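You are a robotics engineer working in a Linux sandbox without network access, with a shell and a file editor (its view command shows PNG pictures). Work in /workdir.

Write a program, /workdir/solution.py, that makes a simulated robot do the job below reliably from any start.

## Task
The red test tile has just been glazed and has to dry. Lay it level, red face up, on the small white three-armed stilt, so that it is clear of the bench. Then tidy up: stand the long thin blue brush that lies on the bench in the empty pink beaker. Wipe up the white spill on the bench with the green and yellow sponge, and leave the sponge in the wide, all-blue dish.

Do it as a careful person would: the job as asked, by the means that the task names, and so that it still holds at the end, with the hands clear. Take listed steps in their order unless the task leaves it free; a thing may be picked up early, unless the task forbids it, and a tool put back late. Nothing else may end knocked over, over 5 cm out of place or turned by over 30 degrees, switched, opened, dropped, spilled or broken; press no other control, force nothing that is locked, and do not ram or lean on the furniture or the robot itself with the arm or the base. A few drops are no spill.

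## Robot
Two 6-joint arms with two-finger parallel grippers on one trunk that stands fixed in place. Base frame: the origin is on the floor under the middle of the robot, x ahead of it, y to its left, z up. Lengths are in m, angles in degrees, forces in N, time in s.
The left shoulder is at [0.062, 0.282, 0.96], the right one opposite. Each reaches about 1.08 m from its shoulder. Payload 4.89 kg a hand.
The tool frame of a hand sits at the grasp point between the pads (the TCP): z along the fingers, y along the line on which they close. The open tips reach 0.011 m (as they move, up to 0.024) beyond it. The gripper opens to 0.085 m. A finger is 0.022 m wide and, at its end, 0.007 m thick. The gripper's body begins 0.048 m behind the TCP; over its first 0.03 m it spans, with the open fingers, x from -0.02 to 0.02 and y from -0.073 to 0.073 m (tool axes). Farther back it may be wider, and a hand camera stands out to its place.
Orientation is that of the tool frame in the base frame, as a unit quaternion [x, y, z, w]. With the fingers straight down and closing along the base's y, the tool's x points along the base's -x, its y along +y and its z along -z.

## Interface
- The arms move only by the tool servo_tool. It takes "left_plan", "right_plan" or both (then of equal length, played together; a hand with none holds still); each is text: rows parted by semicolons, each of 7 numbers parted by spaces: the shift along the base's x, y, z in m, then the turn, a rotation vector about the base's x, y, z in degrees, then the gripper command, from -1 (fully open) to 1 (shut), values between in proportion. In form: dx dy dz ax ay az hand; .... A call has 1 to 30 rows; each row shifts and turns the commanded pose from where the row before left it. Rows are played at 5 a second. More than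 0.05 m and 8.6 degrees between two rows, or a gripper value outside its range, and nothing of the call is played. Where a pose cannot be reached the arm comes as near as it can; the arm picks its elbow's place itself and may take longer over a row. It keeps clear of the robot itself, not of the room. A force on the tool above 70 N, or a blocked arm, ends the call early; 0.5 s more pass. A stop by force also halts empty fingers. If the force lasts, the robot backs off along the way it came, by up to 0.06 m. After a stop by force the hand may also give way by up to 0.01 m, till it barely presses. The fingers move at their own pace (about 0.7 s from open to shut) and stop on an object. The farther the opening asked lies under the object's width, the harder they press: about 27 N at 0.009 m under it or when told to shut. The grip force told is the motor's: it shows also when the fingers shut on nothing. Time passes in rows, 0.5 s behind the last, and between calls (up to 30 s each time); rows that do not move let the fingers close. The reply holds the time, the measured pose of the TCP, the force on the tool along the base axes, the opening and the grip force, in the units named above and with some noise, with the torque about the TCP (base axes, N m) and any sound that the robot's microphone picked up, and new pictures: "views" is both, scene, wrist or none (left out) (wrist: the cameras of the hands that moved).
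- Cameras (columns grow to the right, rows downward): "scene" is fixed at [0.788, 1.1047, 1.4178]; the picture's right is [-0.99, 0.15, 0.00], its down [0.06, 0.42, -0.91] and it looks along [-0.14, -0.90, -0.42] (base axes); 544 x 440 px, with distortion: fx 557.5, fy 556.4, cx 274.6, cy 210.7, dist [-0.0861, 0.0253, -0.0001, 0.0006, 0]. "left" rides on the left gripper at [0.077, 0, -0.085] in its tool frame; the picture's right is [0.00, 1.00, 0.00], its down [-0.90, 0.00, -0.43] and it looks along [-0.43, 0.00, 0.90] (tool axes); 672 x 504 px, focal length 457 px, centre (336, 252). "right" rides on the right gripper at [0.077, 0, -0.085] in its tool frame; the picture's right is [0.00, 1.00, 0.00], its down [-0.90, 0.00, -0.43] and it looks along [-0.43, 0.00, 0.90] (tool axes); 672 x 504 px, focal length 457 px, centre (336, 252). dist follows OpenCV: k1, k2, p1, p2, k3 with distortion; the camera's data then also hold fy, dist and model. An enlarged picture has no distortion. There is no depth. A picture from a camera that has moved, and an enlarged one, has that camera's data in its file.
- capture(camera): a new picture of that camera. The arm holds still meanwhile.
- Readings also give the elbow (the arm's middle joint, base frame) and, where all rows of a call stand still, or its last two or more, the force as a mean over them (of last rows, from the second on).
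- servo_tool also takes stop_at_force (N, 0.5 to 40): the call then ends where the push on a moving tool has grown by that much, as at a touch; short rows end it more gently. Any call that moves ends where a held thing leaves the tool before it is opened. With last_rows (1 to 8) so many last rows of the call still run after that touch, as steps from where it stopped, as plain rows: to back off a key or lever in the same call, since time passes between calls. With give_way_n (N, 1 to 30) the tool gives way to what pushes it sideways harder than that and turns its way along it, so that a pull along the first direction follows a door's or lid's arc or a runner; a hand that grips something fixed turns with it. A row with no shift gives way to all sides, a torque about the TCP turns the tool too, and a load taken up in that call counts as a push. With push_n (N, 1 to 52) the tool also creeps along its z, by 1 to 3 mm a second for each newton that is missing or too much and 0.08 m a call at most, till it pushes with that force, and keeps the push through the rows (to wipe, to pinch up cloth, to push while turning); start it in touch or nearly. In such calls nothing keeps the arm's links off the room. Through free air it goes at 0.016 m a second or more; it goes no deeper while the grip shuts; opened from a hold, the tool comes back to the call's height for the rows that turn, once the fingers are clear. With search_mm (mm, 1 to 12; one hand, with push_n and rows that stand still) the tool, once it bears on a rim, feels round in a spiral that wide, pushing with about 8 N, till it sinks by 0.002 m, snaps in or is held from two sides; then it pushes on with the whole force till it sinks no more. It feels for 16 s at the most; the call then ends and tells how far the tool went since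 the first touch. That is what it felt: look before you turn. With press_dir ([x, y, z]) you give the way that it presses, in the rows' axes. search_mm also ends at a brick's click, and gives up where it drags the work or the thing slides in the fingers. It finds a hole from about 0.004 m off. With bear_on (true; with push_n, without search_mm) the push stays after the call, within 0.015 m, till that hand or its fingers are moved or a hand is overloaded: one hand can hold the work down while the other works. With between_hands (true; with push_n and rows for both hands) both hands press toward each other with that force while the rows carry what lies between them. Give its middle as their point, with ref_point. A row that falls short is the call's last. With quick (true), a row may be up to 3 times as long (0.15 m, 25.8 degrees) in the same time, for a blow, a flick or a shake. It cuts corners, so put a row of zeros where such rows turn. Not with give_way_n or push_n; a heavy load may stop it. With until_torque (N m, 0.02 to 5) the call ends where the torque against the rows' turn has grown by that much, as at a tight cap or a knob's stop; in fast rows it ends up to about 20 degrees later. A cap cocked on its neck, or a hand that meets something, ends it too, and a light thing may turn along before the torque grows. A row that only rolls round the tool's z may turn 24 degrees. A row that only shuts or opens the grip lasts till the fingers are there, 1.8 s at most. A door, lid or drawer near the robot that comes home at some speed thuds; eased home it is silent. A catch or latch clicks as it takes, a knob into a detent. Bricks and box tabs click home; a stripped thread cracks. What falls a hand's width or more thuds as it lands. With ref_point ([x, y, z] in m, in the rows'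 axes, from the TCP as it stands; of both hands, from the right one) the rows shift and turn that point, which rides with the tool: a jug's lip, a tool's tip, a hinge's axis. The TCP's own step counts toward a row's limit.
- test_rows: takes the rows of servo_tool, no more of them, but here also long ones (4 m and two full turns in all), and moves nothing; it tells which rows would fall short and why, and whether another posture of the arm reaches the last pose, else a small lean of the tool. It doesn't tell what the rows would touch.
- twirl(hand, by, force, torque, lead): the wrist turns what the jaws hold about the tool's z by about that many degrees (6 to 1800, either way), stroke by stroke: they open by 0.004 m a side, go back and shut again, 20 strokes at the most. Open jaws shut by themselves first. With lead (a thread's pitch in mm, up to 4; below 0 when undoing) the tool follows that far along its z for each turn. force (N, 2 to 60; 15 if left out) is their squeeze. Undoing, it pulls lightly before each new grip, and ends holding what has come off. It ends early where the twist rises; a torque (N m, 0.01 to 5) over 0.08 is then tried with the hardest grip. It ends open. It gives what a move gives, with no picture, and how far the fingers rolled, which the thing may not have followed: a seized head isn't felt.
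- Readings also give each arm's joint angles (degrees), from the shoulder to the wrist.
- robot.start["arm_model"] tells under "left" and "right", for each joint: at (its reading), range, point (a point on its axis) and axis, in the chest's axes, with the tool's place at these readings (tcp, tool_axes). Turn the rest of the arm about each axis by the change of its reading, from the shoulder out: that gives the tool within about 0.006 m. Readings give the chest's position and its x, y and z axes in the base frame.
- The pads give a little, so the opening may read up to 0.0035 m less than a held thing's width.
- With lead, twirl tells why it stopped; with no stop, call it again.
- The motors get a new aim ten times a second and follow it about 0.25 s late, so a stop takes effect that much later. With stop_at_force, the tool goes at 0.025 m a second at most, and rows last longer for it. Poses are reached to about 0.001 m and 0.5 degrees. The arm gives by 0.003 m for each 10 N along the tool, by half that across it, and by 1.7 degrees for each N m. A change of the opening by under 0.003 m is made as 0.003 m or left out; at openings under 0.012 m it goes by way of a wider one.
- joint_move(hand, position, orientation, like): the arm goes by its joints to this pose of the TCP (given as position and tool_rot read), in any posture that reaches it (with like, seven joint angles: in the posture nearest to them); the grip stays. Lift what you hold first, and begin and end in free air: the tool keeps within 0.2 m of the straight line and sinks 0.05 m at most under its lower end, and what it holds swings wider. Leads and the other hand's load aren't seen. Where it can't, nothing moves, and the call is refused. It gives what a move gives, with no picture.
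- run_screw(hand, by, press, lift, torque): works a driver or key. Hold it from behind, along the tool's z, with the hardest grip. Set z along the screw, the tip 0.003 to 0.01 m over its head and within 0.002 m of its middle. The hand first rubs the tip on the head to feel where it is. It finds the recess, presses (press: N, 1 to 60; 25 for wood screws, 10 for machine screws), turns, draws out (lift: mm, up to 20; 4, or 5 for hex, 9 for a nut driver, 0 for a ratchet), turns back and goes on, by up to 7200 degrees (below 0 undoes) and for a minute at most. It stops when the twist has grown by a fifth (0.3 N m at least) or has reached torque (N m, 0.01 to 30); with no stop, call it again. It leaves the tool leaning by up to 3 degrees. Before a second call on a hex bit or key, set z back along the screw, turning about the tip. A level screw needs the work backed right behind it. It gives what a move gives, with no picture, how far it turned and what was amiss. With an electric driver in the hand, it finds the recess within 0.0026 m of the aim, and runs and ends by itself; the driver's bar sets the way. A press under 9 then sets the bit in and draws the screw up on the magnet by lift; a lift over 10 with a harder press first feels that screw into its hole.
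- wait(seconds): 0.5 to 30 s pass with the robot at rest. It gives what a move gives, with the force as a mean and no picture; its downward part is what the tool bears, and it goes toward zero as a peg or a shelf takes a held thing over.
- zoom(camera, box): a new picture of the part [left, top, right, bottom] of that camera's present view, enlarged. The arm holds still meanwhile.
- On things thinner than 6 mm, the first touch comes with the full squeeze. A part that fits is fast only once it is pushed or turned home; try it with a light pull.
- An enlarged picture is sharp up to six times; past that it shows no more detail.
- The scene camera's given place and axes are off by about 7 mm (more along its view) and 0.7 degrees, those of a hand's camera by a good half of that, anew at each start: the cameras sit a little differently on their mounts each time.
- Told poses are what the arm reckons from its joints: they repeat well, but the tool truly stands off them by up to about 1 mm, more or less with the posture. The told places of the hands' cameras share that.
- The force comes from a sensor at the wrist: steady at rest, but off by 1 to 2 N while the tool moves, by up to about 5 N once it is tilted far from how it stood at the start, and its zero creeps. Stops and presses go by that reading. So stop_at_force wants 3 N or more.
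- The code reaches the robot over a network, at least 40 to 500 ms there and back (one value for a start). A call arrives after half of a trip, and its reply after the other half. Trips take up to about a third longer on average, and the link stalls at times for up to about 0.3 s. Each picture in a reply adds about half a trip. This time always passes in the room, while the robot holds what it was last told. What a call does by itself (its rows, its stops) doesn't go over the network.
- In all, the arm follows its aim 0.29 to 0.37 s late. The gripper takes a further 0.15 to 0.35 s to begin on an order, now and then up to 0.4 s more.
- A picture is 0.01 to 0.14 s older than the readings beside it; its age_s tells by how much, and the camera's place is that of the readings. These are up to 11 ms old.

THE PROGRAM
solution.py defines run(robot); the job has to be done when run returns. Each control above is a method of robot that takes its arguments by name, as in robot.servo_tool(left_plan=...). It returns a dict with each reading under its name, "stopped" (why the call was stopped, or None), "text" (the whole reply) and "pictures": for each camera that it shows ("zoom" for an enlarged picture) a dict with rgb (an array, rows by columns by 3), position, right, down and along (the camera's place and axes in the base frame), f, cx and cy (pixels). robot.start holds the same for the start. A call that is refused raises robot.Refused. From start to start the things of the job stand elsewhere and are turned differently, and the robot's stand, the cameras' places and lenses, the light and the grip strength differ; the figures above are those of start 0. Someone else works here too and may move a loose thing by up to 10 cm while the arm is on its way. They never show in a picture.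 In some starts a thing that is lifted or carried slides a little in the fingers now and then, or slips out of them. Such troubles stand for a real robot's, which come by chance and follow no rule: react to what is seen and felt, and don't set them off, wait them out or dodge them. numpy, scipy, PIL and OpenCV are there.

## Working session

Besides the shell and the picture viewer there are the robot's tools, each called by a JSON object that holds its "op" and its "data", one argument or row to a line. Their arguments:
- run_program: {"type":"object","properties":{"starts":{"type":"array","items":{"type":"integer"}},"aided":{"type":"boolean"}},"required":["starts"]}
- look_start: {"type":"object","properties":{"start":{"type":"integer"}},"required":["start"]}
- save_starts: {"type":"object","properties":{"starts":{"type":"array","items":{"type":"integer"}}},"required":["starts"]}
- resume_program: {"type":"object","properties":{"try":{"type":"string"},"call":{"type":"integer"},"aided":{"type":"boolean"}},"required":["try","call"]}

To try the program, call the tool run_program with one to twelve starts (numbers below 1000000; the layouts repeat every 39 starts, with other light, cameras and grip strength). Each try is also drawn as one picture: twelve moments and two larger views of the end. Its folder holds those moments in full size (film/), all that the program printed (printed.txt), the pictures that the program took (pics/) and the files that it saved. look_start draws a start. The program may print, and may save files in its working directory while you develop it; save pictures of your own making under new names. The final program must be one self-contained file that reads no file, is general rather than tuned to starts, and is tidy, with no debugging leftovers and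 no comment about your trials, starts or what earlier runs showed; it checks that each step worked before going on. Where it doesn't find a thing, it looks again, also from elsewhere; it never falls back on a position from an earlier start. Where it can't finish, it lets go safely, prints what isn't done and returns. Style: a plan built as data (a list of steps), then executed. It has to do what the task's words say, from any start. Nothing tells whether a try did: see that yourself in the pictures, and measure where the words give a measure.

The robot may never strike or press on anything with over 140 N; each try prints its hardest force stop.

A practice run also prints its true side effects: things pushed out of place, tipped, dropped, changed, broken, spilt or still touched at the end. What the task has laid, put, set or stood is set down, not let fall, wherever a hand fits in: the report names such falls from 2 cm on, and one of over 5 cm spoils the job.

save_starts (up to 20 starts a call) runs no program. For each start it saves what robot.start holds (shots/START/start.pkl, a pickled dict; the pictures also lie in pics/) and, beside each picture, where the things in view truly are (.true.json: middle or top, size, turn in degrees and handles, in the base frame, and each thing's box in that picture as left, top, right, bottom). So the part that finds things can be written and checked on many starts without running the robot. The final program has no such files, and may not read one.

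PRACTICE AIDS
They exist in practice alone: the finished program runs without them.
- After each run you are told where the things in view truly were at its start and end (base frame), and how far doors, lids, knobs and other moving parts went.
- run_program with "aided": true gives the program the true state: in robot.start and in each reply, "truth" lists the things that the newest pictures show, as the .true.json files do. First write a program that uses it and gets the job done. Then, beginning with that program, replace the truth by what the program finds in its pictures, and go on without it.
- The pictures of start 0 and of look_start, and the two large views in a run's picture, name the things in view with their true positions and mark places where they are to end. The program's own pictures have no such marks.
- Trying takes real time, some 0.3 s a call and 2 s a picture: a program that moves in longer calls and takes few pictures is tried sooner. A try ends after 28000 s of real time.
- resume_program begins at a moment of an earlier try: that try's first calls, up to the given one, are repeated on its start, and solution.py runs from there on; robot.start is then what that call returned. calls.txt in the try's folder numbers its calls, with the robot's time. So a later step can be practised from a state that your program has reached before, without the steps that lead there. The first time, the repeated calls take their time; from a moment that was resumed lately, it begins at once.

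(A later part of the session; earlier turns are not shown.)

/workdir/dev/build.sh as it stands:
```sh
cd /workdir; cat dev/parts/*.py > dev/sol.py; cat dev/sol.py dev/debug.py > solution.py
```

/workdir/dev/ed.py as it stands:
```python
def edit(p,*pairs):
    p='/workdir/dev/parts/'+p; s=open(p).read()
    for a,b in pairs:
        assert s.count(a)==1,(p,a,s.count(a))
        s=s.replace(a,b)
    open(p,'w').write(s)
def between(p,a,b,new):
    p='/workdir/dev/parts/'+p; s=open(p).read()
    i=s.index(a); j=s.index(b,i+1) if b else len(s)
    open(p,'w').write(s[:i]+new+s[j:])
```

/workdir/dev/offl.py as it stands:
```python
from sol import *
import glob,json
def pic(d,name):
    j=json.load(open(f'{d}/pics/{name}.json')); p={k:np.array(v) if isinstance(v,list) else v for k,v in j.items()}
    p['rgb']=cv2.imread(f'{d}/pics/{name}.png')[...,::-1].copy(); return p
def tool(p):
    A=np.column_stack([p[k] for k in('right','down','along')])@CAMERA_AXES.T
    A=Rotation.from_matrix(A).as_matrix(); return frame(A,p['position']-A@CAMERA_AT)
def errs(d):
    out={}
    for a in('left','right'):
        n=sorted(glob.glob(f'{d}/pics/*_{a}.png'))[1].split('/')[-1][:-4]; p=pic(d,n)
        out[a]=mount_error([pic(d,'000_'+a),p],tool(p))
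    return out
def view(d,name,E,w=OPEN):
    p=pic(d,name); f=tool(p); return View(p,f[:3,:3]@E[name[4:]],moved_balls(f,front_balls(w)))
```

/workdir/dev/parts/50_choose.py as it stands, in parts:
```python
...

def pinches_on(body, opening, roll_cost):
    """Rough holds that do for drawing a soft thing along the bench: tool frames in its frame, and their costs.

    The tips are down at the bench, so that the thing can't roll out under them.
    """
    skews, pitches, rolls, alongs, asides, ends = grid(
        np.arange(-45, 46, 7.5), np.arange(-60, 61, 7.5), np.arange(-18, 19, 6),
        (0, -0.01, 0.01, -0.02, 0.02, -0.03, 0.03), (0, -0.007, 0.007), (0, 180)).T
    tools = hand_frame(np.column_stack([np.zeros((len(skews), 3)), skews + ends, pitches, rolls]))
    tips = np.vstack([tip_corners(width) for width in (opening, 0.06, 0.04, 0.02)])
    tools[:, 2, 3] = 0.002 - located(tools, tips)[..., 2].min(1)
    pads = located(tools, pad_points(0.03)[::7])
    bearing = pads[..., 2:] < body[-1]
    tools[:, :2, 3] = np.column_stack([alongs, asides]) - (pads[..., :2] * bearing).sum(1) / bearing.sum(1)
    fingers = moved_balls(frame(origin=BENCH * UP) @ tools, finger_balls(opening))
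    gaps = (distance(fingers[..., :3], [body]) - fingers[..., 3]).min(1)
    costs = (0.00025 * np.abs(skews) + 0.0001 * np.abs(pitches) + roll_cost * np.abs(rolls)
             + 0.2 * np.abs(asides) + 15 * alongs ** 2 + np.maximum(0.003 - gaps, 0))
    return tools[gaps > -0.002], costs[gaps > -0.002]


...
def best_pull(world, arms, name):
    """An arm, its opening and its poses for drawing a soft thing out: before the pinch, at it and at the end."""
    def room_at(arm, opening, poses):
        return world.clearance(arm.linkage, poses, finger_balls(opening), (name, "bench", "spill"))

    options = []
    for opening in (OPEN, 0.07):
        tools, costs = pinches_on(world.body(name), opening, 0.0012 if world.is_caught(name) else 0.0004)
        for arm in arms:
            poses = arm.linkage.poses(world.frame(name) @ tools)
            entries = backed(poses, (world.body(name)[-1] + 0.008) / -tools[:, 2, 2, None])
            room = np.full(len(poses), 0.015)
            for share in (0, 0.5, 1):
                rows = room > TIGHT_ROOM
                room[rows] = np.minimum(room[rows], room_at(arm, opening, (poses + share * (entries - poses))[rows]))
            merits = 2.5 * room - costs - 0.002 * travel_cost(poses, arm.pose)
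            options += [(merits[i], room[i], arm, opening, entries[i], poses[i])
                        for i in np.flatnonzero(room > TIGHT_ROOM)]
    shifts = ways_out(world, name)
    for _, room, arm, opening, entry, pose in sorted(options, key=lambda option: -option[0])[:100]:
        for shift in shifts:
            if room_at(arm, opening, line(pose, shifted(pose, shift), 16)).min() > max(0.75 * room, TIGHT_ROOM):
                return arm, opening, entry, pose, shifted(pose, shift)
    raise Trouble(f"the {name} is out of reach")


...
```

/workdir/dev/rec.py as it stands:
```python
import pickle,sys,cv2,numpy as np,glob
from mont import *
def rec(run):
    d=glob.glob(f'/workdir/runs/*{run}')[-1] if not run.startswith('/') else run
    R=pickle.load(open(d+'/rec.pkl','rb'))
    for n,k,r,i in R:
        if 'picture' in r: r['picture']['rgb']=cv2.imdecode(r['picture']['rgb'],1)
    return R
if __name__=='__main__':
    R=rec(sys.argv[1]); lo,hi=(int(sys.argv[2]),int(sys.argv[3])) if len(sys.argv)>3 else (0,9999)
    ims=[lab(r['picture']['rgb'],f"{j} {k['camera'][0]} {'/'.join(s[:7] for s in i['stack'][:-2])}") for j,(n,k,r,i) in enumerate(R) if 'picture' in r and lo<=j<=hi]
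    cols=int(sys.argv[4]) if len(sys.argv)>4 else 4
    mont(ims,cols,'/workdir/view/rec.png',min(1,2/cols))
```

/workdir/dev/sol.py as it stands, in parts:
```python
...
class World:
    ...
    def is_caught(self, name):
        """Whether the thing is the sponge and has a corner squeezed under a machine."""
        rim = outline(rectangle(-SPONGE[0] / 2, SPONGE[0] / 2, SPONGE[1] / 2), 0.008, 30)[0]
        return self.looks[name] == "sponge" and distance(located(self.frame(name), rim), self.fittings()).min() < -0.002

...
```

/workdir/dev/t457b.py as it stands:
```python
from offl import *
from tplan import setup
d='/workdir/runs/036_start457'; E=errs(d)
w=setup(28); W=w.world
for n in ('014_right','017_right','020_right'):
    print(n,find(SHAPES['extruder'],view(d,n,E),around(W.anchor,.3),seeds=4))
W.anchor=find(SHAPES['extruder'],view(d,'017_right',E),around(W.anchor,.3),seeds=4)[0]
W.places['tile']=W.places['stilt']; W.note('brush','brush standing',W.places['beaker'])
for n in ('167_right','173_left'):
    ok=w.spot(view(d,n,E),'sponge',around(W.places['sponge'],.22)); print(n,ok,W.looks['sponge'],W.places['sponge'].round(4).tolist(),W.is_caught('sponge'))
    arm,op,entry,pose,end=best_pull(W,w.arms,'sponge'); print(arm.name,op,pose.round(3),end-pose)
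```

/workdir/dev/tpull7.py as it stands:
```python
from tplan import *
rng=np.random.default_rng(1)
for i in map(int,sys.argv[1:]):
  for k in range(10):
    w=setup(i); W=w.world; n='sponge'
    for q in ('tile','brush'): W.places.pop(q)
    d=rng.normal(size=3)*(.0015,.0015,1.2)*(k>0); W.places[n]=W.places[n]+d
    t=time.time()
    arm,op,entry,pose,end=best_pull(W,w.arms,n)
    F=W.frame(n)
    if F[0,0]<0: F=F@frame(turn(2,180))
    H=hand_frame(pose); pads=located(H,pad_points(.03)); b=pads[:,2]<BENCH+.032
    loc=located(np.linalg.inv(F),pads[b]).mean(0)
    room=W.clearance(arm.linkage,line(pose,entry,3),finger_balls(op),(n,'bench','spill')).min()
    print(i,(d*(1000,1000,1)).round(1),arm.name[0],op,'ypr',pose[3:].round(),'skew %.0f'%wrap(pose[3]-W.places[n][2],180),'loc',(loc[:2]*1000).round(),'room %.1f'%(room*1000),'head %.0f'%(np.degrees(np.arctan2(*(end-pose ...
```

```bash
cd /workdir/dev; python - <<'EOF'
from ed import *
edit('50_choose.py',
('def pinches_on(body, opening, roll_cost):','def pinches_on(body, opening, firm):'),
('''    The tips are down at the bench, so that the thing can't roll out under them.
''','''    The tips are down at the bench, so that the thing can't roll out under them. A firm hold is
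    one with the hand nearly upright and square to the thing, as a corner alone would slip out.
'''),
('''0.0001 * np.abs(pitches) + roll_cost * np.abs(rolls)
             + 0.2 * np.abs(asides) + 15 * alongs ** 2 + np.maximum(0.003 - gaps, 0))''',
'''0.0001 * np.abs(pitches) + 0.0004 * np.abs(rolls)
             + 0.2 * np.abs(asides) + 15 * alongs ** 2 + np.maximum(0.003 - gaps, 0)
             + firm * (0.0008 * np.abs(rolls) + 0.002 * np.maximum(np.abs(skews) - 23, 0)))'''),
('opening, 0.0012 if world.is_caught(name) else 0.0004)','opening, firm=world.is_caught(name))'))
EOF
sh build.sh; sed -i 's/W.places\[n\]=W.places\[n\]+d/W.places[n]=W.places[n]+d; da=rng.normal(size=3)*(.005,.003,0)*(k>0); W.anchor=W.anchor+da/; s/(d\*(1000,1000,1)).round(1)/(da*1000).round()[:2],W.is_caught(n)/' tpull7.py; python tpull7.py 28 27 0 35; python t457b.py | tail -2
```

```text
28 [-0.  0.] True l 0.07 ypr [ 16.  38. -12.] skew -15 loc [-30.  -0.] room 8.0 head 180 3.1s
28 [1. 0.] True l 0.07 ypr [ 16.  38. -12.] skew -15 loc [-30.  -0.] room 8.2 head 180 2.9s
28 [3. 0.] True l 0.07 ypr [ 30.  38. -18.] skew 0 loc [-20.  -0.] room 6.7 head 180 2.8s
28 [-1.  4.] True l 0.07 ypr [  8.  38. -12.] skew -23 loc [-30.  -0.] room 9.5 head 180 2.8s
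28 [-2.  1.] True l 0.07 ypr [ 23.  38. -18.] skew -8 loc [-20.  -0.] room 7.9 head 180 2.9s
28 [10.  2.] True l 0.07 ypr [-150.  -38.   18.] skew 0 loc [-20.  -0.] room 7.9 head 180 2.8s
28 [ 1. -4.] True l 0.07 ypr [ 16.  38. -12.] skew -15 loc [-30.  -0.] room 7.6 head 180 2.8s
28 [0. 0.] True l 0.07 ypr [ 23.  38. -18.] skew -8 loc [-20.  -0.] room 6.4 head 185 2.9s
28 [-4.  2.] True l 0.07 ypr [ 24.  38. -18.] skew -8 loc [-30.  -0.] room 8.7 head 180 2.6s
28 [-0. -4.] True l 0.07 ypr [ 24.  38. -18.] skew -8 loc [-30.  -0.] room 8.7 head 180 2.8s
27 [-0.  0.] True l 0.07 ypr [ 26.  23. -18.] skew -22 loc [-30.   7.] room 15.2 head 180 1.4s
27 [1. 4.] True l 0.07 ypr [ 31.  30. -18.] skew -15 loc [-10.  -0.] room 10.4 head 185 1.4s
27 [ 4. -1.] True l 0.085 ypr [-139.  -22.   18.] skew -7 loc [-30.   7.] room 12.0 head 180 1.1s
27 [ 1. -5.] True l 0.07 ypr [ 27.  23. -18.] skew -22 loc [-30.   7.] room 13.0 head 185 1.4s
27 [-0.  1.] True l 0.07 ypr [ 25.  23. -18.] skew -22 loc [-30.   7.] room 15.0 head 180 1.5s
27 [-1.  3.] True l 0.07 ypr [ 33.  30. -18.] skew -15 loc [-10.  -0.] room 11.4 head 180 1.3s
27 [ 2. -2.] True l 0.085 ypr [ 39.  23. -18.] skew -8 loc [-30.   7.] room 12.6 head 180 1.4s
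27 [ 2. -3.] True l 0.07 ypr [ 27.  23. -18.] skew -22 loc [-30.   7.] room 13.9 head 185 1.5s
27 [ 1. -1.] True l 0.07 ypr [ 25.  23. -18.] skew -23 loc [-30.   7.] room 14.7 head 185 1.3s
27 [ 2. -3.] True l 0.07 ypr [-140.  -38.   18.] skew -8 loc [-10.  -0.] room 6.6 head 185 1.6s
0 [0. 0.] True l 0.07 ypr [-30.   7.   0.] skew 7 loc [-10.   0.] room 15.3 head 185 3.4s
0 [-3. -1.] True l 0.085 ypr [-31.   7.   0.] skew 8 loc [-10.  -7.] room 15.7 head 185 3.5s
0 [-4. -1.] True l 0.07 ypr [-38.   7.   0.] skew 0 loc [-20.  -0.] room 15.6 head 185 3.4s
0 [ 7. -0.] True l 0.07 ypr [-39.   7.   0.] skew 0 loc [-10.   0.] room 17.3 head 185 3.9s
0 [2. 1.] True l 0.07 ypr [-31.   7.   0.] skew 8 loc [-10.   0.] room 16.5 head 185 3.3s
0 [-5. -1.] True l 0.085 ypr [-17.   7.   0.] skew 22 loc [-10.   0.] room 16.4 head 185 3.3s
0 [-0.  3.] True l 0.07 ypr [-33.   7.   0.] skew 7 loc [-10.   0.] room 15.4 head 185 3.4s
0 [3. 6.] True l 0.07 ypr [-37.   7.   0.] skew 0 loc [-10.   0.] room 16.3 head 185 3.7s
0 [ 1. -0.] True l 0.07 ypr [-30.   7.   0.] skew 7 loc [-10.   0.] room 16.6 head 185 3.3s
0 [-6.  2.] True l 0.07 ypr [-38.   7.   0.] skew 0 loc [-20.   0.] room 15.6 head 185 3.5s
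35 [0. 0.] True l 0.085 ypr [-10.   0.   0.] skew 0 loc [-0.  0.] room 15.2 head 210 3.8s
35 [ 1. -1.] True l 0.085 ypr [-11.   0.   0.] skew 0 loc [-0.  0.] room 15.8 head 210 4.5s
35 [-8.  3.] True l 0.085 ypr [-10.   0.   0.] skew 0 loc [-10.   0.] room 15.6 head 210 4.3s
35 [10. -3.] True l 0.085 ypr [-7.  0.  0.] skew -0 loc [-0.  0.] room 21.7 head 210 4.7s
35 [ 9. -3.] True l 0.085 ypr [-11.   0.   0.] skew 0 loc [-0.  0.] room 24.3 head 210 4.8s
35 [-3. -0.] True l 0.085 ypr [-10.   0.   0.] skew 0 loc [-10.   0.] room 21.2 head 210 4.7s
35 [ 0. -1.] True l 0.085 ypr [-10.   0.   0.] skew 0 loc [-0.  0.] room 15.9 head 210 4.8s
35 [-3. -4.] True l 0.085 ypr [-10.   0.   0.] skew 0 loc [-10.  -0.] room 22.2 head 210 4.8s
35 [ 2. -1.] True l 0.085 ypr [-9.  0.  0.] skew 0 loc [-0.  0.] room 19.3 head 210 4.8s
35 [ 4. -2.] True l 0.085 ypr [-11.   0.   0.] skew 0 loc [-0.  0.] room 17.1 head 210 4.3s
left 0.07 [ 8.21e-01 -3.80e-02  9.10e-01 -1.72e+02 -3.75e+01  6.00e+00] [-2.80000000e-01  3.46944695e-17  0.00000000e+00  0.00000000e+00
  0.00000000e+00  0.00000000e+00]
```

{"op": "run_program", "data": {
  "starts": [496,535,574,613,495,534,466,505,468,503,470,475]
}}

```text
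start 496: the program ran to its end; ended at 484 s after 234 calls; force stops 0; side effects: none; picture: runs/038_start496/film.png
truly, at the start (base frame, m): glaze test tile middle [0.415, -0.012, 0.884], turned -159.0 degrees; kiln stilt middle [0.344, 0.071, 0.884], turned 77.0 degrees; underglaze brush middle [0.548, 0.124, 0.884], turned 69.0 degrees; bisque beaker middle [0.452, 0.448, 0.932], turned 86.0 degrees; sponge middle [0.852, -0.023, 0.896]; stoneware dish middle [0.62, -0.34, 0.895], turned 5.0 degrees; clay extruder lever middle [0.751, -0.222, 1.328], turned to -0.0 degrees (shut 0.0, open 70.0); clay extruder ram middle [0.76, -0.18, 1.156], slid to -0.0 (shut 0.0, open 0.075); tile press lever middle [0.743, 0.058, 1.233], turned to -0.0 degrees (shut 0.0, open 70.0); underglaze pan middle [0.48, -0.38, 0.89], turned -90.0 degrees; powdered enamel plaque middle [0.45, 0.18, 0.882], turned -80.0 degrees
truly, at the end (base frame, m): glaze test tile middle [0.34, 0.063, 0.892], turned 180.0 degrees; underglaze brush middle [0.453, 0.474, 0.973], turned 90.0 degrees; bisque beaker middle [0.452, 0.448, 0.932], turned 86.0 degrees; sponge middle [0.619, -0.34, 0.907]; stoneware dish middle [0.62, -0.34, 0.895], turned 4.0 degrees; clay slug middle [0.38, -0.55, 0.902], turned -90.0 degrees; underglaze pan middle [0.48, -0.38, 0.89], turned -90.0 degrees; clay scrap middle [0.45, -0.65, 0.907], turned -90.0 degrees; stoneware clay lump middle [0.45, 0.7, 0.934]; terracotta clay lump middle [0.6, 0.68, 0.934]
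truly, parts that move: clay extruder lever turns from 0 (shut) to 70 (open) degrees: -0 at the start, -0 to -0 on the way, -0 at the end; clay extruder ram slides from 0 (shut) to 75 (open) mm: -0 at the start, -0 to -0 on the way, -0 at the end; tile press lever turns from 0 (shut) to 70 (open) degrees: -0 at the start, -0 to -0 on the way, -0 at the end; tile press ram slides from 0 (shut) to 60 (open) mm: -0 at the start, -0 to -0 on the way, -0 at the end; pug mill lid turns from 0 (shut) to 100 (open) degrees: -0 at the start, -0 to -0 on the way, -0 at the end; banding wheel top turns from 0 (shut) to 360 (open) degrees: -0 at the start, -0 to -0 on the way, -0 at the end; clay bench cloths drawer slides from 0 (shut) to 317 (open) mm: 0 at the start, 0 to 0 on the way, 0 at the end; clay bench tools drawer slides from 0 (shut) to 317 (open) mm: 0 at the start, 0 to 0 on the way, 0 at the end

start 535: the program ran to its end; ended at 376 s after 223 calls; force stops 0; side effects: none; picture: runs/038_start535/film.png
truly, at the start (base frame, m): glaze test tile middle [0.415, -0.012, 0.884], turned -159.0 degrees; kiln stilt middle [0.344, 0.071, 0.884], turned 77.0 degrees; underglaze brush middle [0.548, 0.124, 0.884], turned 69.0 degrees; bisque beaker middle [0.452, 0.448, 0.932], turned 86.0 degrees; sponge middle [0.852, -0.023, 0.896]; stoneware dish middle [0.62, -0.34, 0.895], turned 4.0 degrees; tile press lever middle [0.743, 0.058, 1.233], turned to -0.0 degrees (shut 0.0, open 70.0); clay extruder lever middle [0.751, -0.222, 1.328], turned to -0.0 degrees (shut 0.0, open 70.0); clay extruder ram middle [0.76, -0.18, 1.156], slid to -0.0 (shut 0.0, open 0.075); powdered enamel plaque middle [0.45, 0.18, 0.882], turned -80.0 degrees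; tile press ram middle [0.765, 0.1, 1.009], slid to -0.0 (shut 0.0, open 0.06); underglaze pan middle [0.48, -0.38, 0.89], turned -90.0 degrees
truly, at the end (base frame, m): glaze test tile middle [0.342, 0.064, 0.892], turned -180.0 degrees; kiln stilt middle [0.344, 0.071, 0.884], turned 77.0 degrees; underglaze brush middle [0.44, 0.47, 0.973], turned 119.0 degrees; bisque beaker middle [0.452, 0.448, 0.932], turned 86.0 degrees; sponge middle [0.619, -0.339, 0.907]; stoneware dish middle [0.62, -0.34, 0.895], turned 4.0 degrees; clay slug middle [0.38, -0.55, 0.902], turned -90.0 degrees; underglaze pan middle [0.48, -0.38, 0.89], turned -90.0 degrees; clay scrap middle [0.45, -0.65, 0.907], turned -90.0 degrees
truly, parts that move: tile press lever turns from 0 (shut) to 70 (open) degrees: -0 at the start, -0 to -0 on the way, -0 at the end; clay extruder lever turns from 0 (shut) to 70 (open) degrees: -0 at the start, -0 to -0 on the way, -0 at the end; clay extruder ram slides from 0 (shut) to 75 (open) mm: -0 at the start, -0 to -0 on the way, -0 at the end; tile press ram slides from 0 (shut) to 60 (open) mm: -0 at the start, -0 to -0 on the way, -0 at the end; clay bench stamps drawer slides from 0 (shut) to 317 (open) mm: 0 at the start, 0 to 0 on the way, 0 at the end; pug mill lid turns from 0 (shut) to 100 (open) degrees: -0 at the start, -0 to -0 on the way, -0 at the end; banding wheel top turns from 0 (shut) to 360 (open) degrees: -0 at the start, -0 to -0 on the way, -0 at the end; clay bench cloths drawer slides from 0 (shut) to 317 (open) mm: 0 at the start, 0 to 0 on the way, 0 at the end

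start 574: the program ran to its end; ended at 502 s after 245 calls; force stops 0; side effects: none; picture: runs/038_start574/film.png
truly, at the start (base frame, m): glaze test tile middle [0.415, -0.012, 0.884], turned -159.0 degrees; kiln stilt middle [0.344, 0.071, 0.884], turned 77.0 degrees; underglaze brush middle [0.548, 0.124, 0.884], turned 69.0 degrees; bisque beaker middle [0.452, 0.448, 0.932], turned 86.0 degrees; sponge middle [0.852, -0.023, 0.896]; stoneware dish middle [0.62, -0.34, 0.895], turned 4.0 degrees; tile press lever middle [0.743, 0.058, 1.233], turned to -0.0 degrees (shut 0.0, open 70.0); powdered enamel plaque middle [0.45, 0.18, 0.882], turned -80.0 degrees; clay extruder ram middle [0.76, -0.18, 1.156], slid to -0.0 (shut 0.0, open 0.075); tile press ram middle [0.765, 0.1, 1.009], slid to -0.0 (shut 0.0, open 0.06); underglaze pan middle [0.48, -0.38, 0.89], turned -90.0 degrees
truly, at the end (base frame, m): glaze test tile middle [0.343, 0.064, 0.892], turned -165.0 degrees; kiln stilt middle [0.344, 0.071, 0.884], turned 77.0 degrees; underglaze brush middle [0.45, 0.473, 0.973], turned 90.0 degrees; bisque beaker middle [0.452, 0.448, 0.932], turned 86.0 degrees; sponge middle [0.621, -0.338, 0.907]; stoneware dish middle [0.62, -0.34, 0.895], turned 4.0 degrees; clay slug middle [0.38, -0.55, 0.902], turned -90.0 degrees; underglaze pan middle [0.48, -0.38, 0.89], turned -90.0 degrees; clay scrap middle [0.45, -0.65, 0.907], turned -90.0 degrees
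truly, parts that move: tile press lever turns from 0 (shut) to 70 (open) degrees: -0 at the start, -0 to -0 on the way, -0 at the end; clay extruder ram slides from 0 (shut) to 75 (open) mm: -0 at the start, -0 to -0 on the way, -0 at the end; tile press ram slides from 0 (shut) to 60 (open) mm: -0 at the start, -0 to -0 on the way, -0 at the end; clay bench stamps drawer slides from 0 (shut) to 317 (open) mm: 0 at the start, 0 to 0 on the way, 0 at the end; pug mill lid turns from 0 (shut) to 100 (open) degrees: -0 at the start, -0 to -0 on the way, -0 at the end; clay extruder lever turns from 0 (shut) to 70 (open) degrees: -0 at the start, -0 to -0 on the way, -0 at the end; banding wheel top turns from 0 (shut) to 360 (open) degrees: -0 at the start, -0 to -0 on the way, -0 at the end; clay bench cloths drawer slides from 0 (shut) to 317 (open) mm: 0 at the start, 0 to 0 on the way, 0 at the end

start 613: the program ran to its end; ended at 390 s after 232 calls; force stops 0; side effects: none; picture: runs/038_start613/film.png
truly, at the start (base frame, m): glaze test tile middle [0.415, -0.012, 0.884], turned -159.0 degrees; kiln stilt middle [0.344, 0.071, 0.884], turned 77.0 degrees; underglaze brush middle [0.548, 0.124, 0.884], turned 69.0 degrees; bisque beaker middle [0.452, 0.448, 0.932], turned 86.0 degrees; sponge middle [0.852, -0.023, 0.896]; stoneware dish middle [0.62, -0.34, 0.895], turned 5.0 degrees; clay extruder ram middle [0.76, -0.18, 1.156], slid to -0.0 (shut 0.0, open 0.075); tile press lever middle [0.743, 0.058, 1.233], turned to -0.0 degrees (shut 0.0, open 70.0); underglaze pan middle [0.48, -0.38, 0.89], turned -90.0 degrees; powdered enamel plaque middle [0.45, 0.18, 0.882], turned -80.0 degrees; tile press ram middle [0.765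, 0.1, 1.009], slid to -0.0 (shut 0.0, open 0.06)
truly, at the end (base frame, m): glaze test tile middle [0.342, 0.065, 0.892], turned -180.0 degrees; underglaze brush middle [0.442, 0.471, 0.973], turned 121.0 degrees; bisque beaker middle [0.452, 0.448, 0.932], turned 86.0 degrees; sponge middle [0.618, -0.339, 0.907]; stoneware dish middle [0.62, -0.34, 0.895], turned 4.0 degrees; clay slug middle [0.38, -0.55, 0.902], turned -90.0 degrees; underglaze pan middle [0.48, -0.38, 0.89], turned -90.0 degrees; clay scrap middle [0.45, -0.65, 0.907], turned -90.0 degrees
truly, parts that move: clay extruder ram slides from 0 (shut) to 75 (open) mm: -0 at the start, -0 to -0 on the way, -0 at the end; tile press lever turns from 0 (shut) to 70 (open) degrees: -0 at the start, -0 to -0 on the way, -0 at the end; tile press ram slides from 0 (shut) to 60 (open) mm: -0 at the start, -0 to -0 on the way, -0 at the end; clay bench stamps drawer slides from 0 (shut) to 317 (open) mm: 0 at the start, 0 to 0 on the way, 0 at the end; pug mill lid turns from 0 (shut) to 100 (open) degrees: -0 at the start, -0 to -0 on the way, -0 at the end; clay extruder lever turns from 0 (shut) to 70 (open) degrees: -0 at the start, -0 to -0 on the way, -0 at the end; clay bench cloths drawer slides from 0 (shut) to 317 (open) mm: 0 at the start, 0 to 0 on the way, 0 at the end; banding wheel top turns from 0 (shut) to 360 (open) degrees: -0 at the start, -0 to -0 on the way, -0 at the end

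start 495: the program ran to its end; ended at 662 s after 387 calls; force stops 0; side effects: none; picture: runs/038_start495/film.png
truly, at the start (base frame, m): glaze test tile middle [0.659, 0.106, 0.884], turned 66.0 degrees; kiln stilt middle [0.806, 0.301, 0.884], turned -178.0 degrees; underglaze brush middle [0.916, 0.269, 0.884], turned 75.0 degrees; bisque beaker middle [0.727, 0.402, 0.932], turned 58.0 degrees; sponge middle [1.027, 0.073, 0.896]; stoneware dish middle [0.834, -0.326, 0.895], turned -89.0 degrees; underglaze pan middle [0.719, -0.28, 0.89], turned -90.0 degrees
truly, at the end (base frame, m): glaze test tile middle [0.814, 0.3, 0.892], turned 90.0 degrees; kiln stilt middle [0.806, 0.301, 0.884], turned -178.0 degrees; underglaze brush middle [0.728, 0.377, 0.974], turned -90.0 degrees; bisque beaker middle [0.727, 0.402, 0.932], turned 58.0 degrees; sponge middle [0.833, -0.326, 0.907]; stoneware dish middle [0.834, -0.326, 0.895], turned -89.0 degrees; clay slug middle [0.63, -0.45, 0.902], turned -90.0 degrees
truly, parts that move: clay extruder ram slides from 0 (shut) to 75 (open) mm: -0 at the start, -0 to -0 on the way, -0 at the end; clay extruder lever turns from 0 (shut) to 70 (open) degrees: -0 at the start, -0 to -0 on the way, -0 at the end; clay bench stamps drawer slides from 0 (shut) to 317 (open) mm: 0 at the start, 0 to 0 on the way, 0 at the end; tile press lever turns from 0 (shut) to 70 (open) degrees: -0 at the start, -0 to -0 on the way, -0 at the end; tile press ram slides from 0 (shut) to 60 (open) mm: -0 at the start, -0 to -0 on the way, -0 at the end; banding wheel top turns from 0 (shut) to 360 (open) degrees: -0 at the start, -0 to -0 on the way, -0 at the end; clay bench cloths drawer slides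 from 0 (shut) to 317 (open) mm: 0 at the start, 0 to 0 on the way, 0 at the end; clay bench tools drawer slides from 0 (shut) to 317 (open) mm: 0 at the start, 0 to 0 on the way, 0 at the end

start 534: the program ran to its end; ended at 614 s after 318 calls; force stops 0; side effects: none; picture: runs/038_start534/film.png
truly, at the start (base frame, m): glaze test tile middle [0.659, 0.106, 0.884], turned 66.0 degrees; kiln stilt middle [0.806, 0.301, 0.884], turned -178.0 degrees; underglaze brush middle [0.916, 0.269, 0.884], turned 75.0 degrees; bisque beaker middle [0.727, 0.402, 0.932], turned 58.0 degrees; sponge middle [1.027, 0.073, 0.896]; stoneware dish middle [0.834, -0.326, 0.895], turned -89.0 degrees; underglaze pan middle [0.719, -0.28, 0.89], turned -90.0 degrees
truly, at the end (base frame, m): glaze test tile middle [0.814, 0.3, 0.892], turned 90.0 degrees; kiln stilt middle [0.806, 0.301, 0.884], turned -178.0 degrees; underglaze brush middle [0.731, 0.376, 0.974], turned -89.0 degrees; bisque beaker middle [0.727, 0.402, 0.932], turned 58.0 degrees; sponge middle [0.833, -0.325, 0.907]; stoneware dish middle [0.834, -0.326, 0.895], turned -89.0 degrees; clay slug middle [0.63, -0.45, 0.902], turned -90.0 degrees
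truly, parts that move: clay extruder ram slides from 0 (shut) to 75 (open) mm: -0 at the start, -0 to -0 on the way, -0 at the end; clay extruder lever turns from 0 (shut) to 70 (open) degrees: -0 at the start, -0 to -0 on the way, -0 at the end; clay bench stamps drawer slides from 0 (shut) to 317 (open) mm: 0 at the start, 0 to 0 on the way, 0 at the end; tile press lever turns from 0 (shut) to 70 (open) degrees: -0 at the start, -0 to -0 on the way, -0 at the end; tile press ram slides from 0 (shut) to 60 (open) mm: -0 at the start, -0 to -0 on the way, -0 at the end; banding wheel top turns from 0 (shut) to 360 (open) degrees: -0 at the start, -0 to -0 on the way, -0 at the end; clay bench cloths drawer slides from 0 (shut) to 317 (open) mm: 0 at the start, 0 to 0 on the way, 0 at the end; clay bench sponges drawer slides from 0 (shut) to 317 (open) mm: 0 at the start, 0 to 0 on the way, 0 at the end

start 466: the program ran to its end; ended at 442 s after 234 calls; force stops 0; side effects: none; picture: runs/038_start466/film.png
truly, at the start (base frame, m): glaze test tile middle [0.765, 0.159, 0.884], turned -113.0 degrees; kiln stilt middle [0.696, 0.067, 0.884], turned 89.0 degrees; underglaze brush middle [0.856, 0.001, 0.884], turned -78.0 degrees; bisque beaker middle [0.669, 0.331, 0.932], turned 33.0 degrees; sponge middle [1.031, 0.015, 0.896]; stoneware dish middle [0.754, -0.456, 0.895], turned -81.0 degrees
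truly, at the end (base frame, m): glaze test tile middle [0.696, 0.061, 0.892], turned -120.0 degrees; kiln stilt middle [0.696, 0.067, 0.884], turned 89.0 degrees; underglaze brush middle [0.692, 0.344, 0.974], turned 18.0 degrees; bisque beaker middle [0.669, 0.331, 0.932], turned 33.0 degrees; sponge middle [0.754, -0.455, 0.907]; stoneware dish middle [0.754, -0.456, 0.895], turned -81.0 degrees; clay slug middle [0.63, -0.5, 0.902], turned -90.0 degrees
truly, parts that move: clay extruder ram slides from 0 (shut) to 75 (open) mm: -0 at the start, -0 to -0 on the way, -0 at the end; clay extruder lever turns from 0 (shut) to 70 (open) degrees: -0 at the start, -0 to -0 on the way, -0 at the end; tile press lever turns from 0 (shut) to 70 (open) degrees: -0 at the start, -0 to -0 on the way, -0 at the end; clay bench stamps drawer slides from 0 (shut) to 317 (open) mm: 0 at the start, 0 to 0 on the way, 0 at the end; tile press ram slides from 0 (shut) to 60 (open) mm: -0 at the start, -0 to -0 on the way, -0 at the end; pug mill lid turns from 0 (shut) to 100 (open) degrees: -0 at the start, -0 to -0 on the way, -0 at the end; banding wheel top turns from 0 (shut) to 360 (open) degrees: -0 at the start, -0 to -0 on the way, -0 at the end; clay bench cloths drawer slides from 0 (shut) to 317 (open) mm: 0 at the start, 0 to 0 on the way, 0 at the end

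start 505: the program ran to its end; ended at 408 s after 238 calls; force stops 0; side effects: none; picture: runs/038_start505/film.png
truly, at the start (base frame, m): glaze test tile middle [0.765, 0.159, 0.884], turned -113.0 degrees; kiln stilt middle [0.696, 0.067, 0.884], turned 89.0 degrees; underglaze brush middle [0.856, 0.001, 0.884], turned -78.0 degrees; bisque beaker middle [0.669, 0.331, 0.932], turned 33.0 degrees; sponge middle [1.031, 0.015, 0.896]; stoneware dish middle [0.754, -0.456, 0.895], turned -81.0 degrees; powdered enamel plaque middle [0.664, 0.23, 0.882], turned -80.0 degrees; underglaze pan middle [0.694, -0.33, 0.89], turned -90.0 degrees
truly, at the end (base frame, m): glaze test tile middle [0.698, 0.06, 0.892], turned -90.0 degrees; kiln stilt middle [0.696, 0.067, 0.884], turned 89.0 degrees; underglaze brush middle [0.662, 0.306, 0.972], turned -106.0 degrees; bisque beaker middle [0.669, 0.331, 0.932], turned 33.0 degrees; sponge middle [0.754, -0.455, 0.907]; stoneware dish middle [0.754, -0.456, 0.895], turned -81.0 degrees; clay slug middle [0.63, -0.5, 0.902], turned -90.0 degrees
truly, parts that move: clay extruder ram slides from 0 (shut) to 75 (open) mm: -0 at the start, -0 to -0 on the way, -0 at the end; clay bench stamps drawer slides from 0 (shut) to 317 (open) mm: 0 at the start, 0 to 0 on the way, 0 at the end; tile press lever turns from 0 (shut) to 70 (open) degrees: -0 at the start, -0 to -0 on the way, -0 at the end; tile press ram slides from 0 (shut) to 60 (open) mm: -0 at the start, -0 to -0 on the way, -0 at the end; pug mill lid turns from 0 (shut) to 100 (open) degrees: -0 at the start, -0 to -0 on the way, -0 at the end; banding wheel top turns from 0 (shut) to 360 (open) degrees: -0 at the start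, -0 to -0 on the way, -0 at the end; clay bench cloths drawer slides from 0 (shut) to 317 (open) mm: 0 at the start, 0 to 0 on the way, 0 at the end; clay bench tools drawer slides from 0 (shut) to 317 (open) mm: 0 at the start, 0 to 0 on the way, 0 at the end

start 468: the program ran to its end; ended at 414 s after 206 calls; force stops 0; side effects: none; picture: runs/038_start468/film.png
truly, at the start (base frame, m): glaze test tile middle [0.669, 0.079, 0.884], turned -122.0 degrees; kiln stilt middle [0.834, 0.019, 0.884], turned 128.0 degrees; underglaze brush middle [0.853, 0.349, 0.884], turned -7.0 degrees; bisque beaker middle [0.732, 0.555, 0.932], turned -137.0 degrees; sponge middle [0.947, 0.136, 0.897]; stoneware dish middle [0.89, -0.378, 0.895], turned -172.0 degrees
truly, at the end (base frame, m): glaze test tile middle [0.836, 0.014, 0.892], turned -90.0 degrees; kiln stilt middle [0.834, 0.019, 0.884], turned 128.0 degrees; underglaze brush middle [0.757, 0.551, 0.974], turned -14.0 degrees; bisque beaker middle [0.732, 0.555, 0.932], turned -137.0 degrees; sponge middle [0.887, -0.378, 0.907]; stoneware dish middle [0.89, -0.378, 0.895], turned -172.0 degrees
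truly, parts that move: clay extruder ram slides from 0 (shut) to 75 (open) mm: -0 at the start, -0 to -0 on the way, -0 at the end; clay bench stamps drawer slides from 0 (shut) to 317 (open) mm: 0 at the start, 0 to 0 on the way, 0 at the end; clay extruder lever turns from 0 (shut) to 70 (open) degrees: -0 at the start, -0 to -0 on the way, -0 at the end; tile press lever turns from 0 (shut) to 70 (open) degrees: -0 at the start, -0 to -0 on the way, -0 at the end; tile press ram slides from 0 (shut) to 60 (open) mm: -0 at the start, -0 to -0 on the way, -0 at the end; banding wheel top turns from 0 (shut) to 360 (open) degrees: -0 at the start, -0 to -0 on the way, -0 at the end; clay bench tools drawer slides from 0 (shut) to 317 (open) mm: 0 at the start, 0 to 0 on the way, 0 at the end; clay bench tests drawer slides from 0 (shut) to 317 (open) mm: 0 at the start, 0 to 0 on the way, 0 at the end

start 503: the program ran to its end; ended at 469 s after 243 calls; force stops 0; side effects: none; picture: runs/038_start503/film.png
truly, at the start (base frame, m): glaze test tile middle [0.683, 0.038, 0.884], turned 51.0 degrees; kiln stilt middle [0.57, 0.184, 0.884], turned 91.0 degrees; underglaze brush middle [0.873, 0.029, 0.884], turned -25.0 degrees; bisque beaker middle [0.765, 0.478, 0.932], turned 25.0 degrees; sponge middle [0.901, 0.158, 0.896]; stoneware dish middle [0.787, -0.425, 0.895], turned 5.0 degrees; powdered enamel plaque middle [0.63, 0.247, 0.882], turned -80.0 degrees; underglaze pan middle [0.66, -0.313, 0.89], turned -90.0 degrees
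truly, at the end (base frame, m): glaze test tile middle [0.57, 0.175, 0.892], turned 45.0 degrees; underglaze brush middle [0.789, 0.468, 0.972], turned -20.0 degrees; bisque beaker middle [0.765, 0.478, 0.932], turned 25.0 degrees; sponge middle [0.788, -0.425, 0.907]; stoneware dish middle [0.787, -0.425, 0.895], turned 5.0 degrees; clay slug middle [0.63, -0.5, 0.902], turned -90.0 degrees
truly, parts that move: clay extruder ram slides from 0 (shut) to 75 (open) mm: -0 at the start, -0 to -0 on the way, -0 at the end; clay extruder lever turns from 0 (shut) to 70 (open) degrees: -0 at the start, -0 to -0 on the way, -0 at the end; clay bench stamps drawer slides from 0 (shut) to 317 (open) mm: 0 at the start, 0 to 0 on the way, 0 at the end; tile press lever turns from 0 (shut) to 70 (open) degrees: -0 at the start, -0 to -0 on the way, -0 at the end; tile press ram slides from 0 (shut) to 60 (open) mm: -0 at the start, -0 to -0 on the way, -0 at the end; pug mill lid turns from 0 (shut) to 100 (open) degrees: -0 at the start, -0 to -0 on the way, -0 at the end; banding wheel top turns from 0 (shut) to 360 (open) degrees: -0 at the start, -0 to -0 on the way, -0 at the end; clay bench sponges drawer slides from 0 (shut) to 317 (open) mm: 0 at the start, 0 to 0 on the way, 0 at the end

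start 470: the program ran to its end; ended at 328 s after 203 calls; force stops 0; side effects: none; picture: runs/038_start470/film.png
truly, at the start (base frame, m): glaze test tile middle [0.887, 0.057, 0.884], turned -149.0 degrees; kiln stilt middle [0.897, -0.064, 0.884], turned 64.0 degrees; underglaze brush middle [0.865, 0.2, 0.884], turned -141.0 degrees; bisque beaker middle [0.683, 0.444, 0.932], turned 134.0 degrees; sponge middle [0.717, -0.026, 0.896]; stoneware dish middle [0.863, -0.42, 0.896], turned -90.0 degrees; powdered enamel plaque middle [0.704, 0.18, 0.882], turned -80.0 degrees
truly, at the end (base frame, m): glaze test tile middle [0.894, -0.071, 0.892], turned 165.0 degrees; kiln stilt middle [0.897, -0.064, 0.884], turned 64.0 degrees; underglaze brush middle [0.685, 0.418, 0.973], turned -79.0 degrees; bisque beaker middle [0.683, 0.444, 0.932], turned 134.0 degrees; sponge middle [0.863, -0.42, 0.908]; stoneware dish middle [0.863, -0.42, 0.896], turned -90.0 degrees; clay slug middle [0.63, -0.55, 0.902], turned -90.0 degrees
truly, parts that move: clay extruder ram slides from 0 (shut) to 75 (open) mm: -0 at the start, -0 to -0 on the way, -0 at the end; clay extruder lever turns from 0 (shut) to 70 (open) degrees: -0 at the start, -0 to -0 on the way, -0 at the end; clay bench stamps drawer slides from 0 (shut) to 317 (open) mm: 0 at the start, 0 to 0 on the way, 0 at the end; tile press lever turns from 0 (shut) to 70 (open) degrees: -0 at the start, -0 to -0 on the way, -0 at the end; tile press ram slides from 0 (shut) to 60 (open) mm: -0 at the start, -0 to -0 on the way, -0 at the end; pug mill lid turns from 0 (shut) to 100 (open) degrees: -0 at the start, -0 to -0 on the way, -0 at the end; clay bench cloths drawer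 slides from 0 (shut) to 317 (open) mm: 0 at the start, 0 to 0 on the way, 0 at the end; banding wheel top turns from 0 (shut) to 360 (open) degrees: -0 at the start, -0 to -0 on the way, -0 at the end

start 475: the program ran to its end; ended at 336 s after 190 calls; force stops 0; side effects: none; picture: runs/038_start475/film.png
truly, at the start (base frame, m): glaze test tile middle [0.825, -0.012, 0.884], turned -108.0 degrees; kiln stilt middle [0.623, 0.041, 0.884], turned 67.0 degrees; underglaze brush middle [0.86, 0.189, 0.884], turned -120.0 degrees; bisque beaker middle [0.918, 0.481, 0.932], turned -67.0 degrees; sponge middle [1.025, 0.009, 0.896]; stoneware dish middle [0.849, -0.458, 0.895], turned 11.0 degrees
truly, at the end (base frame, m): glaze test tile middle [0.622, 0.035, 0.892], turned -105.0 degrees; underglaze brush middle [0.933, 0.502, 0.973], turned 46.0 degrees; bisque beaker middle [0.918, 0.481, 0.932], turned -67.0 degrees; sponge middle [0.849, -0.457, 0.907]; stoneware dish middle [0.849, -0.458, 0.895], turned 11.0 degrees
truly, parts that move: clay extruder ram slides from 0 (shut) to 75 (open) mm: -0 at the start, -0 to -0 on the way, -0 at the end; clay bench stamps drawer slides from 0 (shut) to 317 (open) mm: 0 at the start, 0 to 0 on the way, 0 at the end; clay extruder lever turns from 0 (shut) to 70 (open) degrees: -0 at the start, -0 to -0 on the way, -0 at the end; tile press lever turns from 0 (shut) to 70 (open) degrees: -0 at the start, -0 to -0 on the way, -0 at the end; tile press ram slides from 0 (shut) to 60 (open) mm: -0 at the start, -0 to -0 on the way, -0 at the end; pug mill lid turns from 0 (shut) to 100 (open) degrees: -0 at the start, -0 to -0 on the way, -0 at the end; banding wheel top turns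 from 0 (shut) to 360 (open) degrees: -0 at the start, -0 to -0 on the way, -0 at the end; clay bench cloths drawer slides from 0 (shut) to 317 (open) mm: 0 at the start, 0 to 0 on the way, 0 at the end
```

```bash
cd /workdir/dev; for s in 496 535 574 613 495 534 466 505 468 503 470 475; do echo "== $s: $(cat ../runs/038_start$s/log.txt | cut -c1-90 | tr '\n' '|')"; done; python tspill.py 038
```

```text
== 496: [58] pick ['tile'] True|[88] pick ['brush'] False|[103] pick ['brush'] True|[104] STOPPED stopped in row 6 (right hand): the held thing left the tool; the commanded p|[104] Trouble: the right hand did not get to its pose (stopped in row 6 (right hand): the |[125] pick ['brush'] True|[166] tug [] False|[174] haul ['sponge'] |[181] bring_closer ['sponge']   [-0.072, 0.146, 69.5]|[195] pick ['sponge'] True|[234] calls 234 pics 42 real 1753 cpu 35 clock [483.7]|
== 535: [59] pick ['tile'] True|[83] pick ['brush'] False|[98] pick ['brush'] True|[153] tug [] False|[158] STOPPED stopped in row 9 (left hand): the held thing left the tool; the commanded po|[158] Trouble: the left hand did not get to its pose (stopped in row 9 (left hand): the he|[187] pick ['sponge'] True|[223] calls 223 pics 38 real 1670 cpu 32 clock [375.6]|
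== 574: [50] pick ['tile'] False|[64] pick ['tile'] True|[94] pick ['brush'] True|[134] tug [] False|[137] STOPPED stopped in row 25 (left hand): the held thing left the tool; the commanded p|[141] haul ['sponge'] |[157] Trouble: the sponge is no longer where it was.|[186] tug [] True|[194] bring_closer ['sponge']   [-0.161, 0.129, 17.5]|[209] pick ['sponge'] True|[245] calls 245 pics 46 real 1782 cpu 41 clock [501.7]|
== 613: [59] pick ['tile'] True|[90] pick ['brush'] True|[145] tug [] False|[151] STOPPED stopped in row 21 (left hand): the held thing left the tool; the commanded p|[151] Trouble: the left hand did not get to its pose (stopped in row 21 (left hand): the h|[175] Trouble: the sponge is no longer where it was.|[195] pick ['sponge'] True|[232] calls 232 pics 39 real 1524 cpu 36 clock [389.9]|
== 495: [59] pick ['tile'] True|[125] pick ['brush'] False|[129] pick ['brush'] False|[153] pick ['brush'] True|[209] tug [] False|[212] STOPPED stopped in row 26 (left hand): the held thing left the tool; the commanded p|[217] haul ['sponge'] |[232] Trouble: the sponge is no longer where it was.|[260] tug [] False|[263] STOPPED stopped in row 27 (left hand): the held thing left the tool; the commanded p|[268] haul ['sponge'] |[277] bring_closer ['sponge']  on end [-0.135, 0.202, 52.0]|[283] bring_closer ['sponge']  on end [-0.14, 0.198, 52.25]|[286] bring_closer ['sponge']  upturned [-0.017, 0.115, 52.25]|[301] bring_closer ['sponge']  upturned [-0.294, 0.116, 52.5]|[314] pick ['sponge'] True|[325] bring_closer ['sponge']  on end [-0.29, 0.119, -14.784]|[334] push_over [] |[337] bring_closer ['sponge']   [-0.307, 0.063, 73.5]|[351] pick ['sponge'] True|[387] calls 387 pics 58 real 2274 cpu 51 clock [662.0]|
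== 534: [51] pick ['tile'] False|[66] pick ['tile'] True|[132] pick ['brush'] True|[134] STOPPED stopped in row 7 (left hand): the held thing left the tool; the commanded po|[134] Trouble: the left hand did not get to its pose (stopped in row 7 (left hand): the he|[160] pick ['brush'] True|[203] tug [] False|[206] STOPPED stopped in row 23 (left hand): the held thing left the tool; the commanded p|[211] haul ['sponge'] |[226] Trouble: the sponge is no longer where it was.|[254] tug [] False|[257] STOPPED stopped in row 23 (left hand): the held thing left the tool; the commanded p|[262] haul ['sponge'] |[268] bring_closer ['sponge']   [-0.136, 0.077, 31.5]|[282] pick ['sponge'] True|[318] calls 318 pics 49 real 2107 cpu 46 clock [614.0]|
== 466: [68] pick ['tile'] True|[100] pick ['brush'] True|[150] STOPPED stopped in row 14 (right hand): the held thing left the tool; the commanded |[156] bring_closer ['sponge']  on edge [-0.03, 0.144, 175.25]|[173] bring_closer ['sponge']  on edge [-0.134, 0.096, 174.5]|[182] push_over [] |[185] bring_closer ['sponge']   [-0.128, 0.143, -4.75]|[198] pick ['sponge'] True|[234] calls 234 pics 39 real 1545 cpu 41 clock [442.0]|
== 505: [67] pick ['tile'] True|[99] pick ['brush'] True|[155] STOPPED stopped in row 14 (right hand): the held thing left the tool; the commanded |[160] bring_closer ['sponge']  on edge [0.041, 0.164, 72.0]|[177] bring_closer ['sponge']  on end [-0.264, 0.072, 81.75]|[186] push_over [] |[189] bring_closer ['sponge']   [-0.212, 0.079, 82.0]|[202] pick ['sponge'] True|[238] calls 238 pics 39 real 1529 cpu 35 clock [408.2]|
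== 468: [59] pick ['tile'] True|[80] pick ['brush'] False|[94] pick ['brush'] True|[141] tug [] False|[149] haul ['sponge'] |[155] bring_closer ['sponge']   [-0.28, 0.211, 142.75]|[169] pick ['sponge'] True|[206] calls 206 pics 35 real 1597 cpu 34 clock [414.1]|
== 503: [61] pick ['tile'] True|[98] pick ['brush'] True|[107] bring_closer ['brush']   [-0.037, 0.287, -8.75]|[121] pick ['brush'] True|[122] STOPPED stopped in row 5 (left hand): the held thing left the tool; the commanded po|[122] Trouble: the left hand did not get to its pose (stopped in row 5 (left hand): the he|[144] pick ['brush'] True|[183] tug [] True|[192] bring_closer ['sponge']   [-0.261, 0.123, -11.0]|[206] pick ['sponge'] True|[243] calls 243 pics 41 real 1739 cpu 37 clock [468.8]|
== 470: [64] pick ['tile'] True|[95] STOPPED stopped in row 6 (left hand): the held thing left the tool; the commanded pos|[95] Trouble: the left hand did not get to its pose (stopped in row 6 (left hand): the hel|[117] pick ['brush'] True|[167] pick ['sponge'] True|[203] calls 203 pics 33 real 1188 cpu 28 clock [327.6]|
== 475: [59] pick ['tile'] True|[90] pick ['brush'] True|[139] bring_closer ['sponge']   [-0.192, 0.123, -0.75]|[153] pick ['sponge'] True|[190] calls 190 pics 34 real 1196 cpu 28 clock [336.3]|
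```

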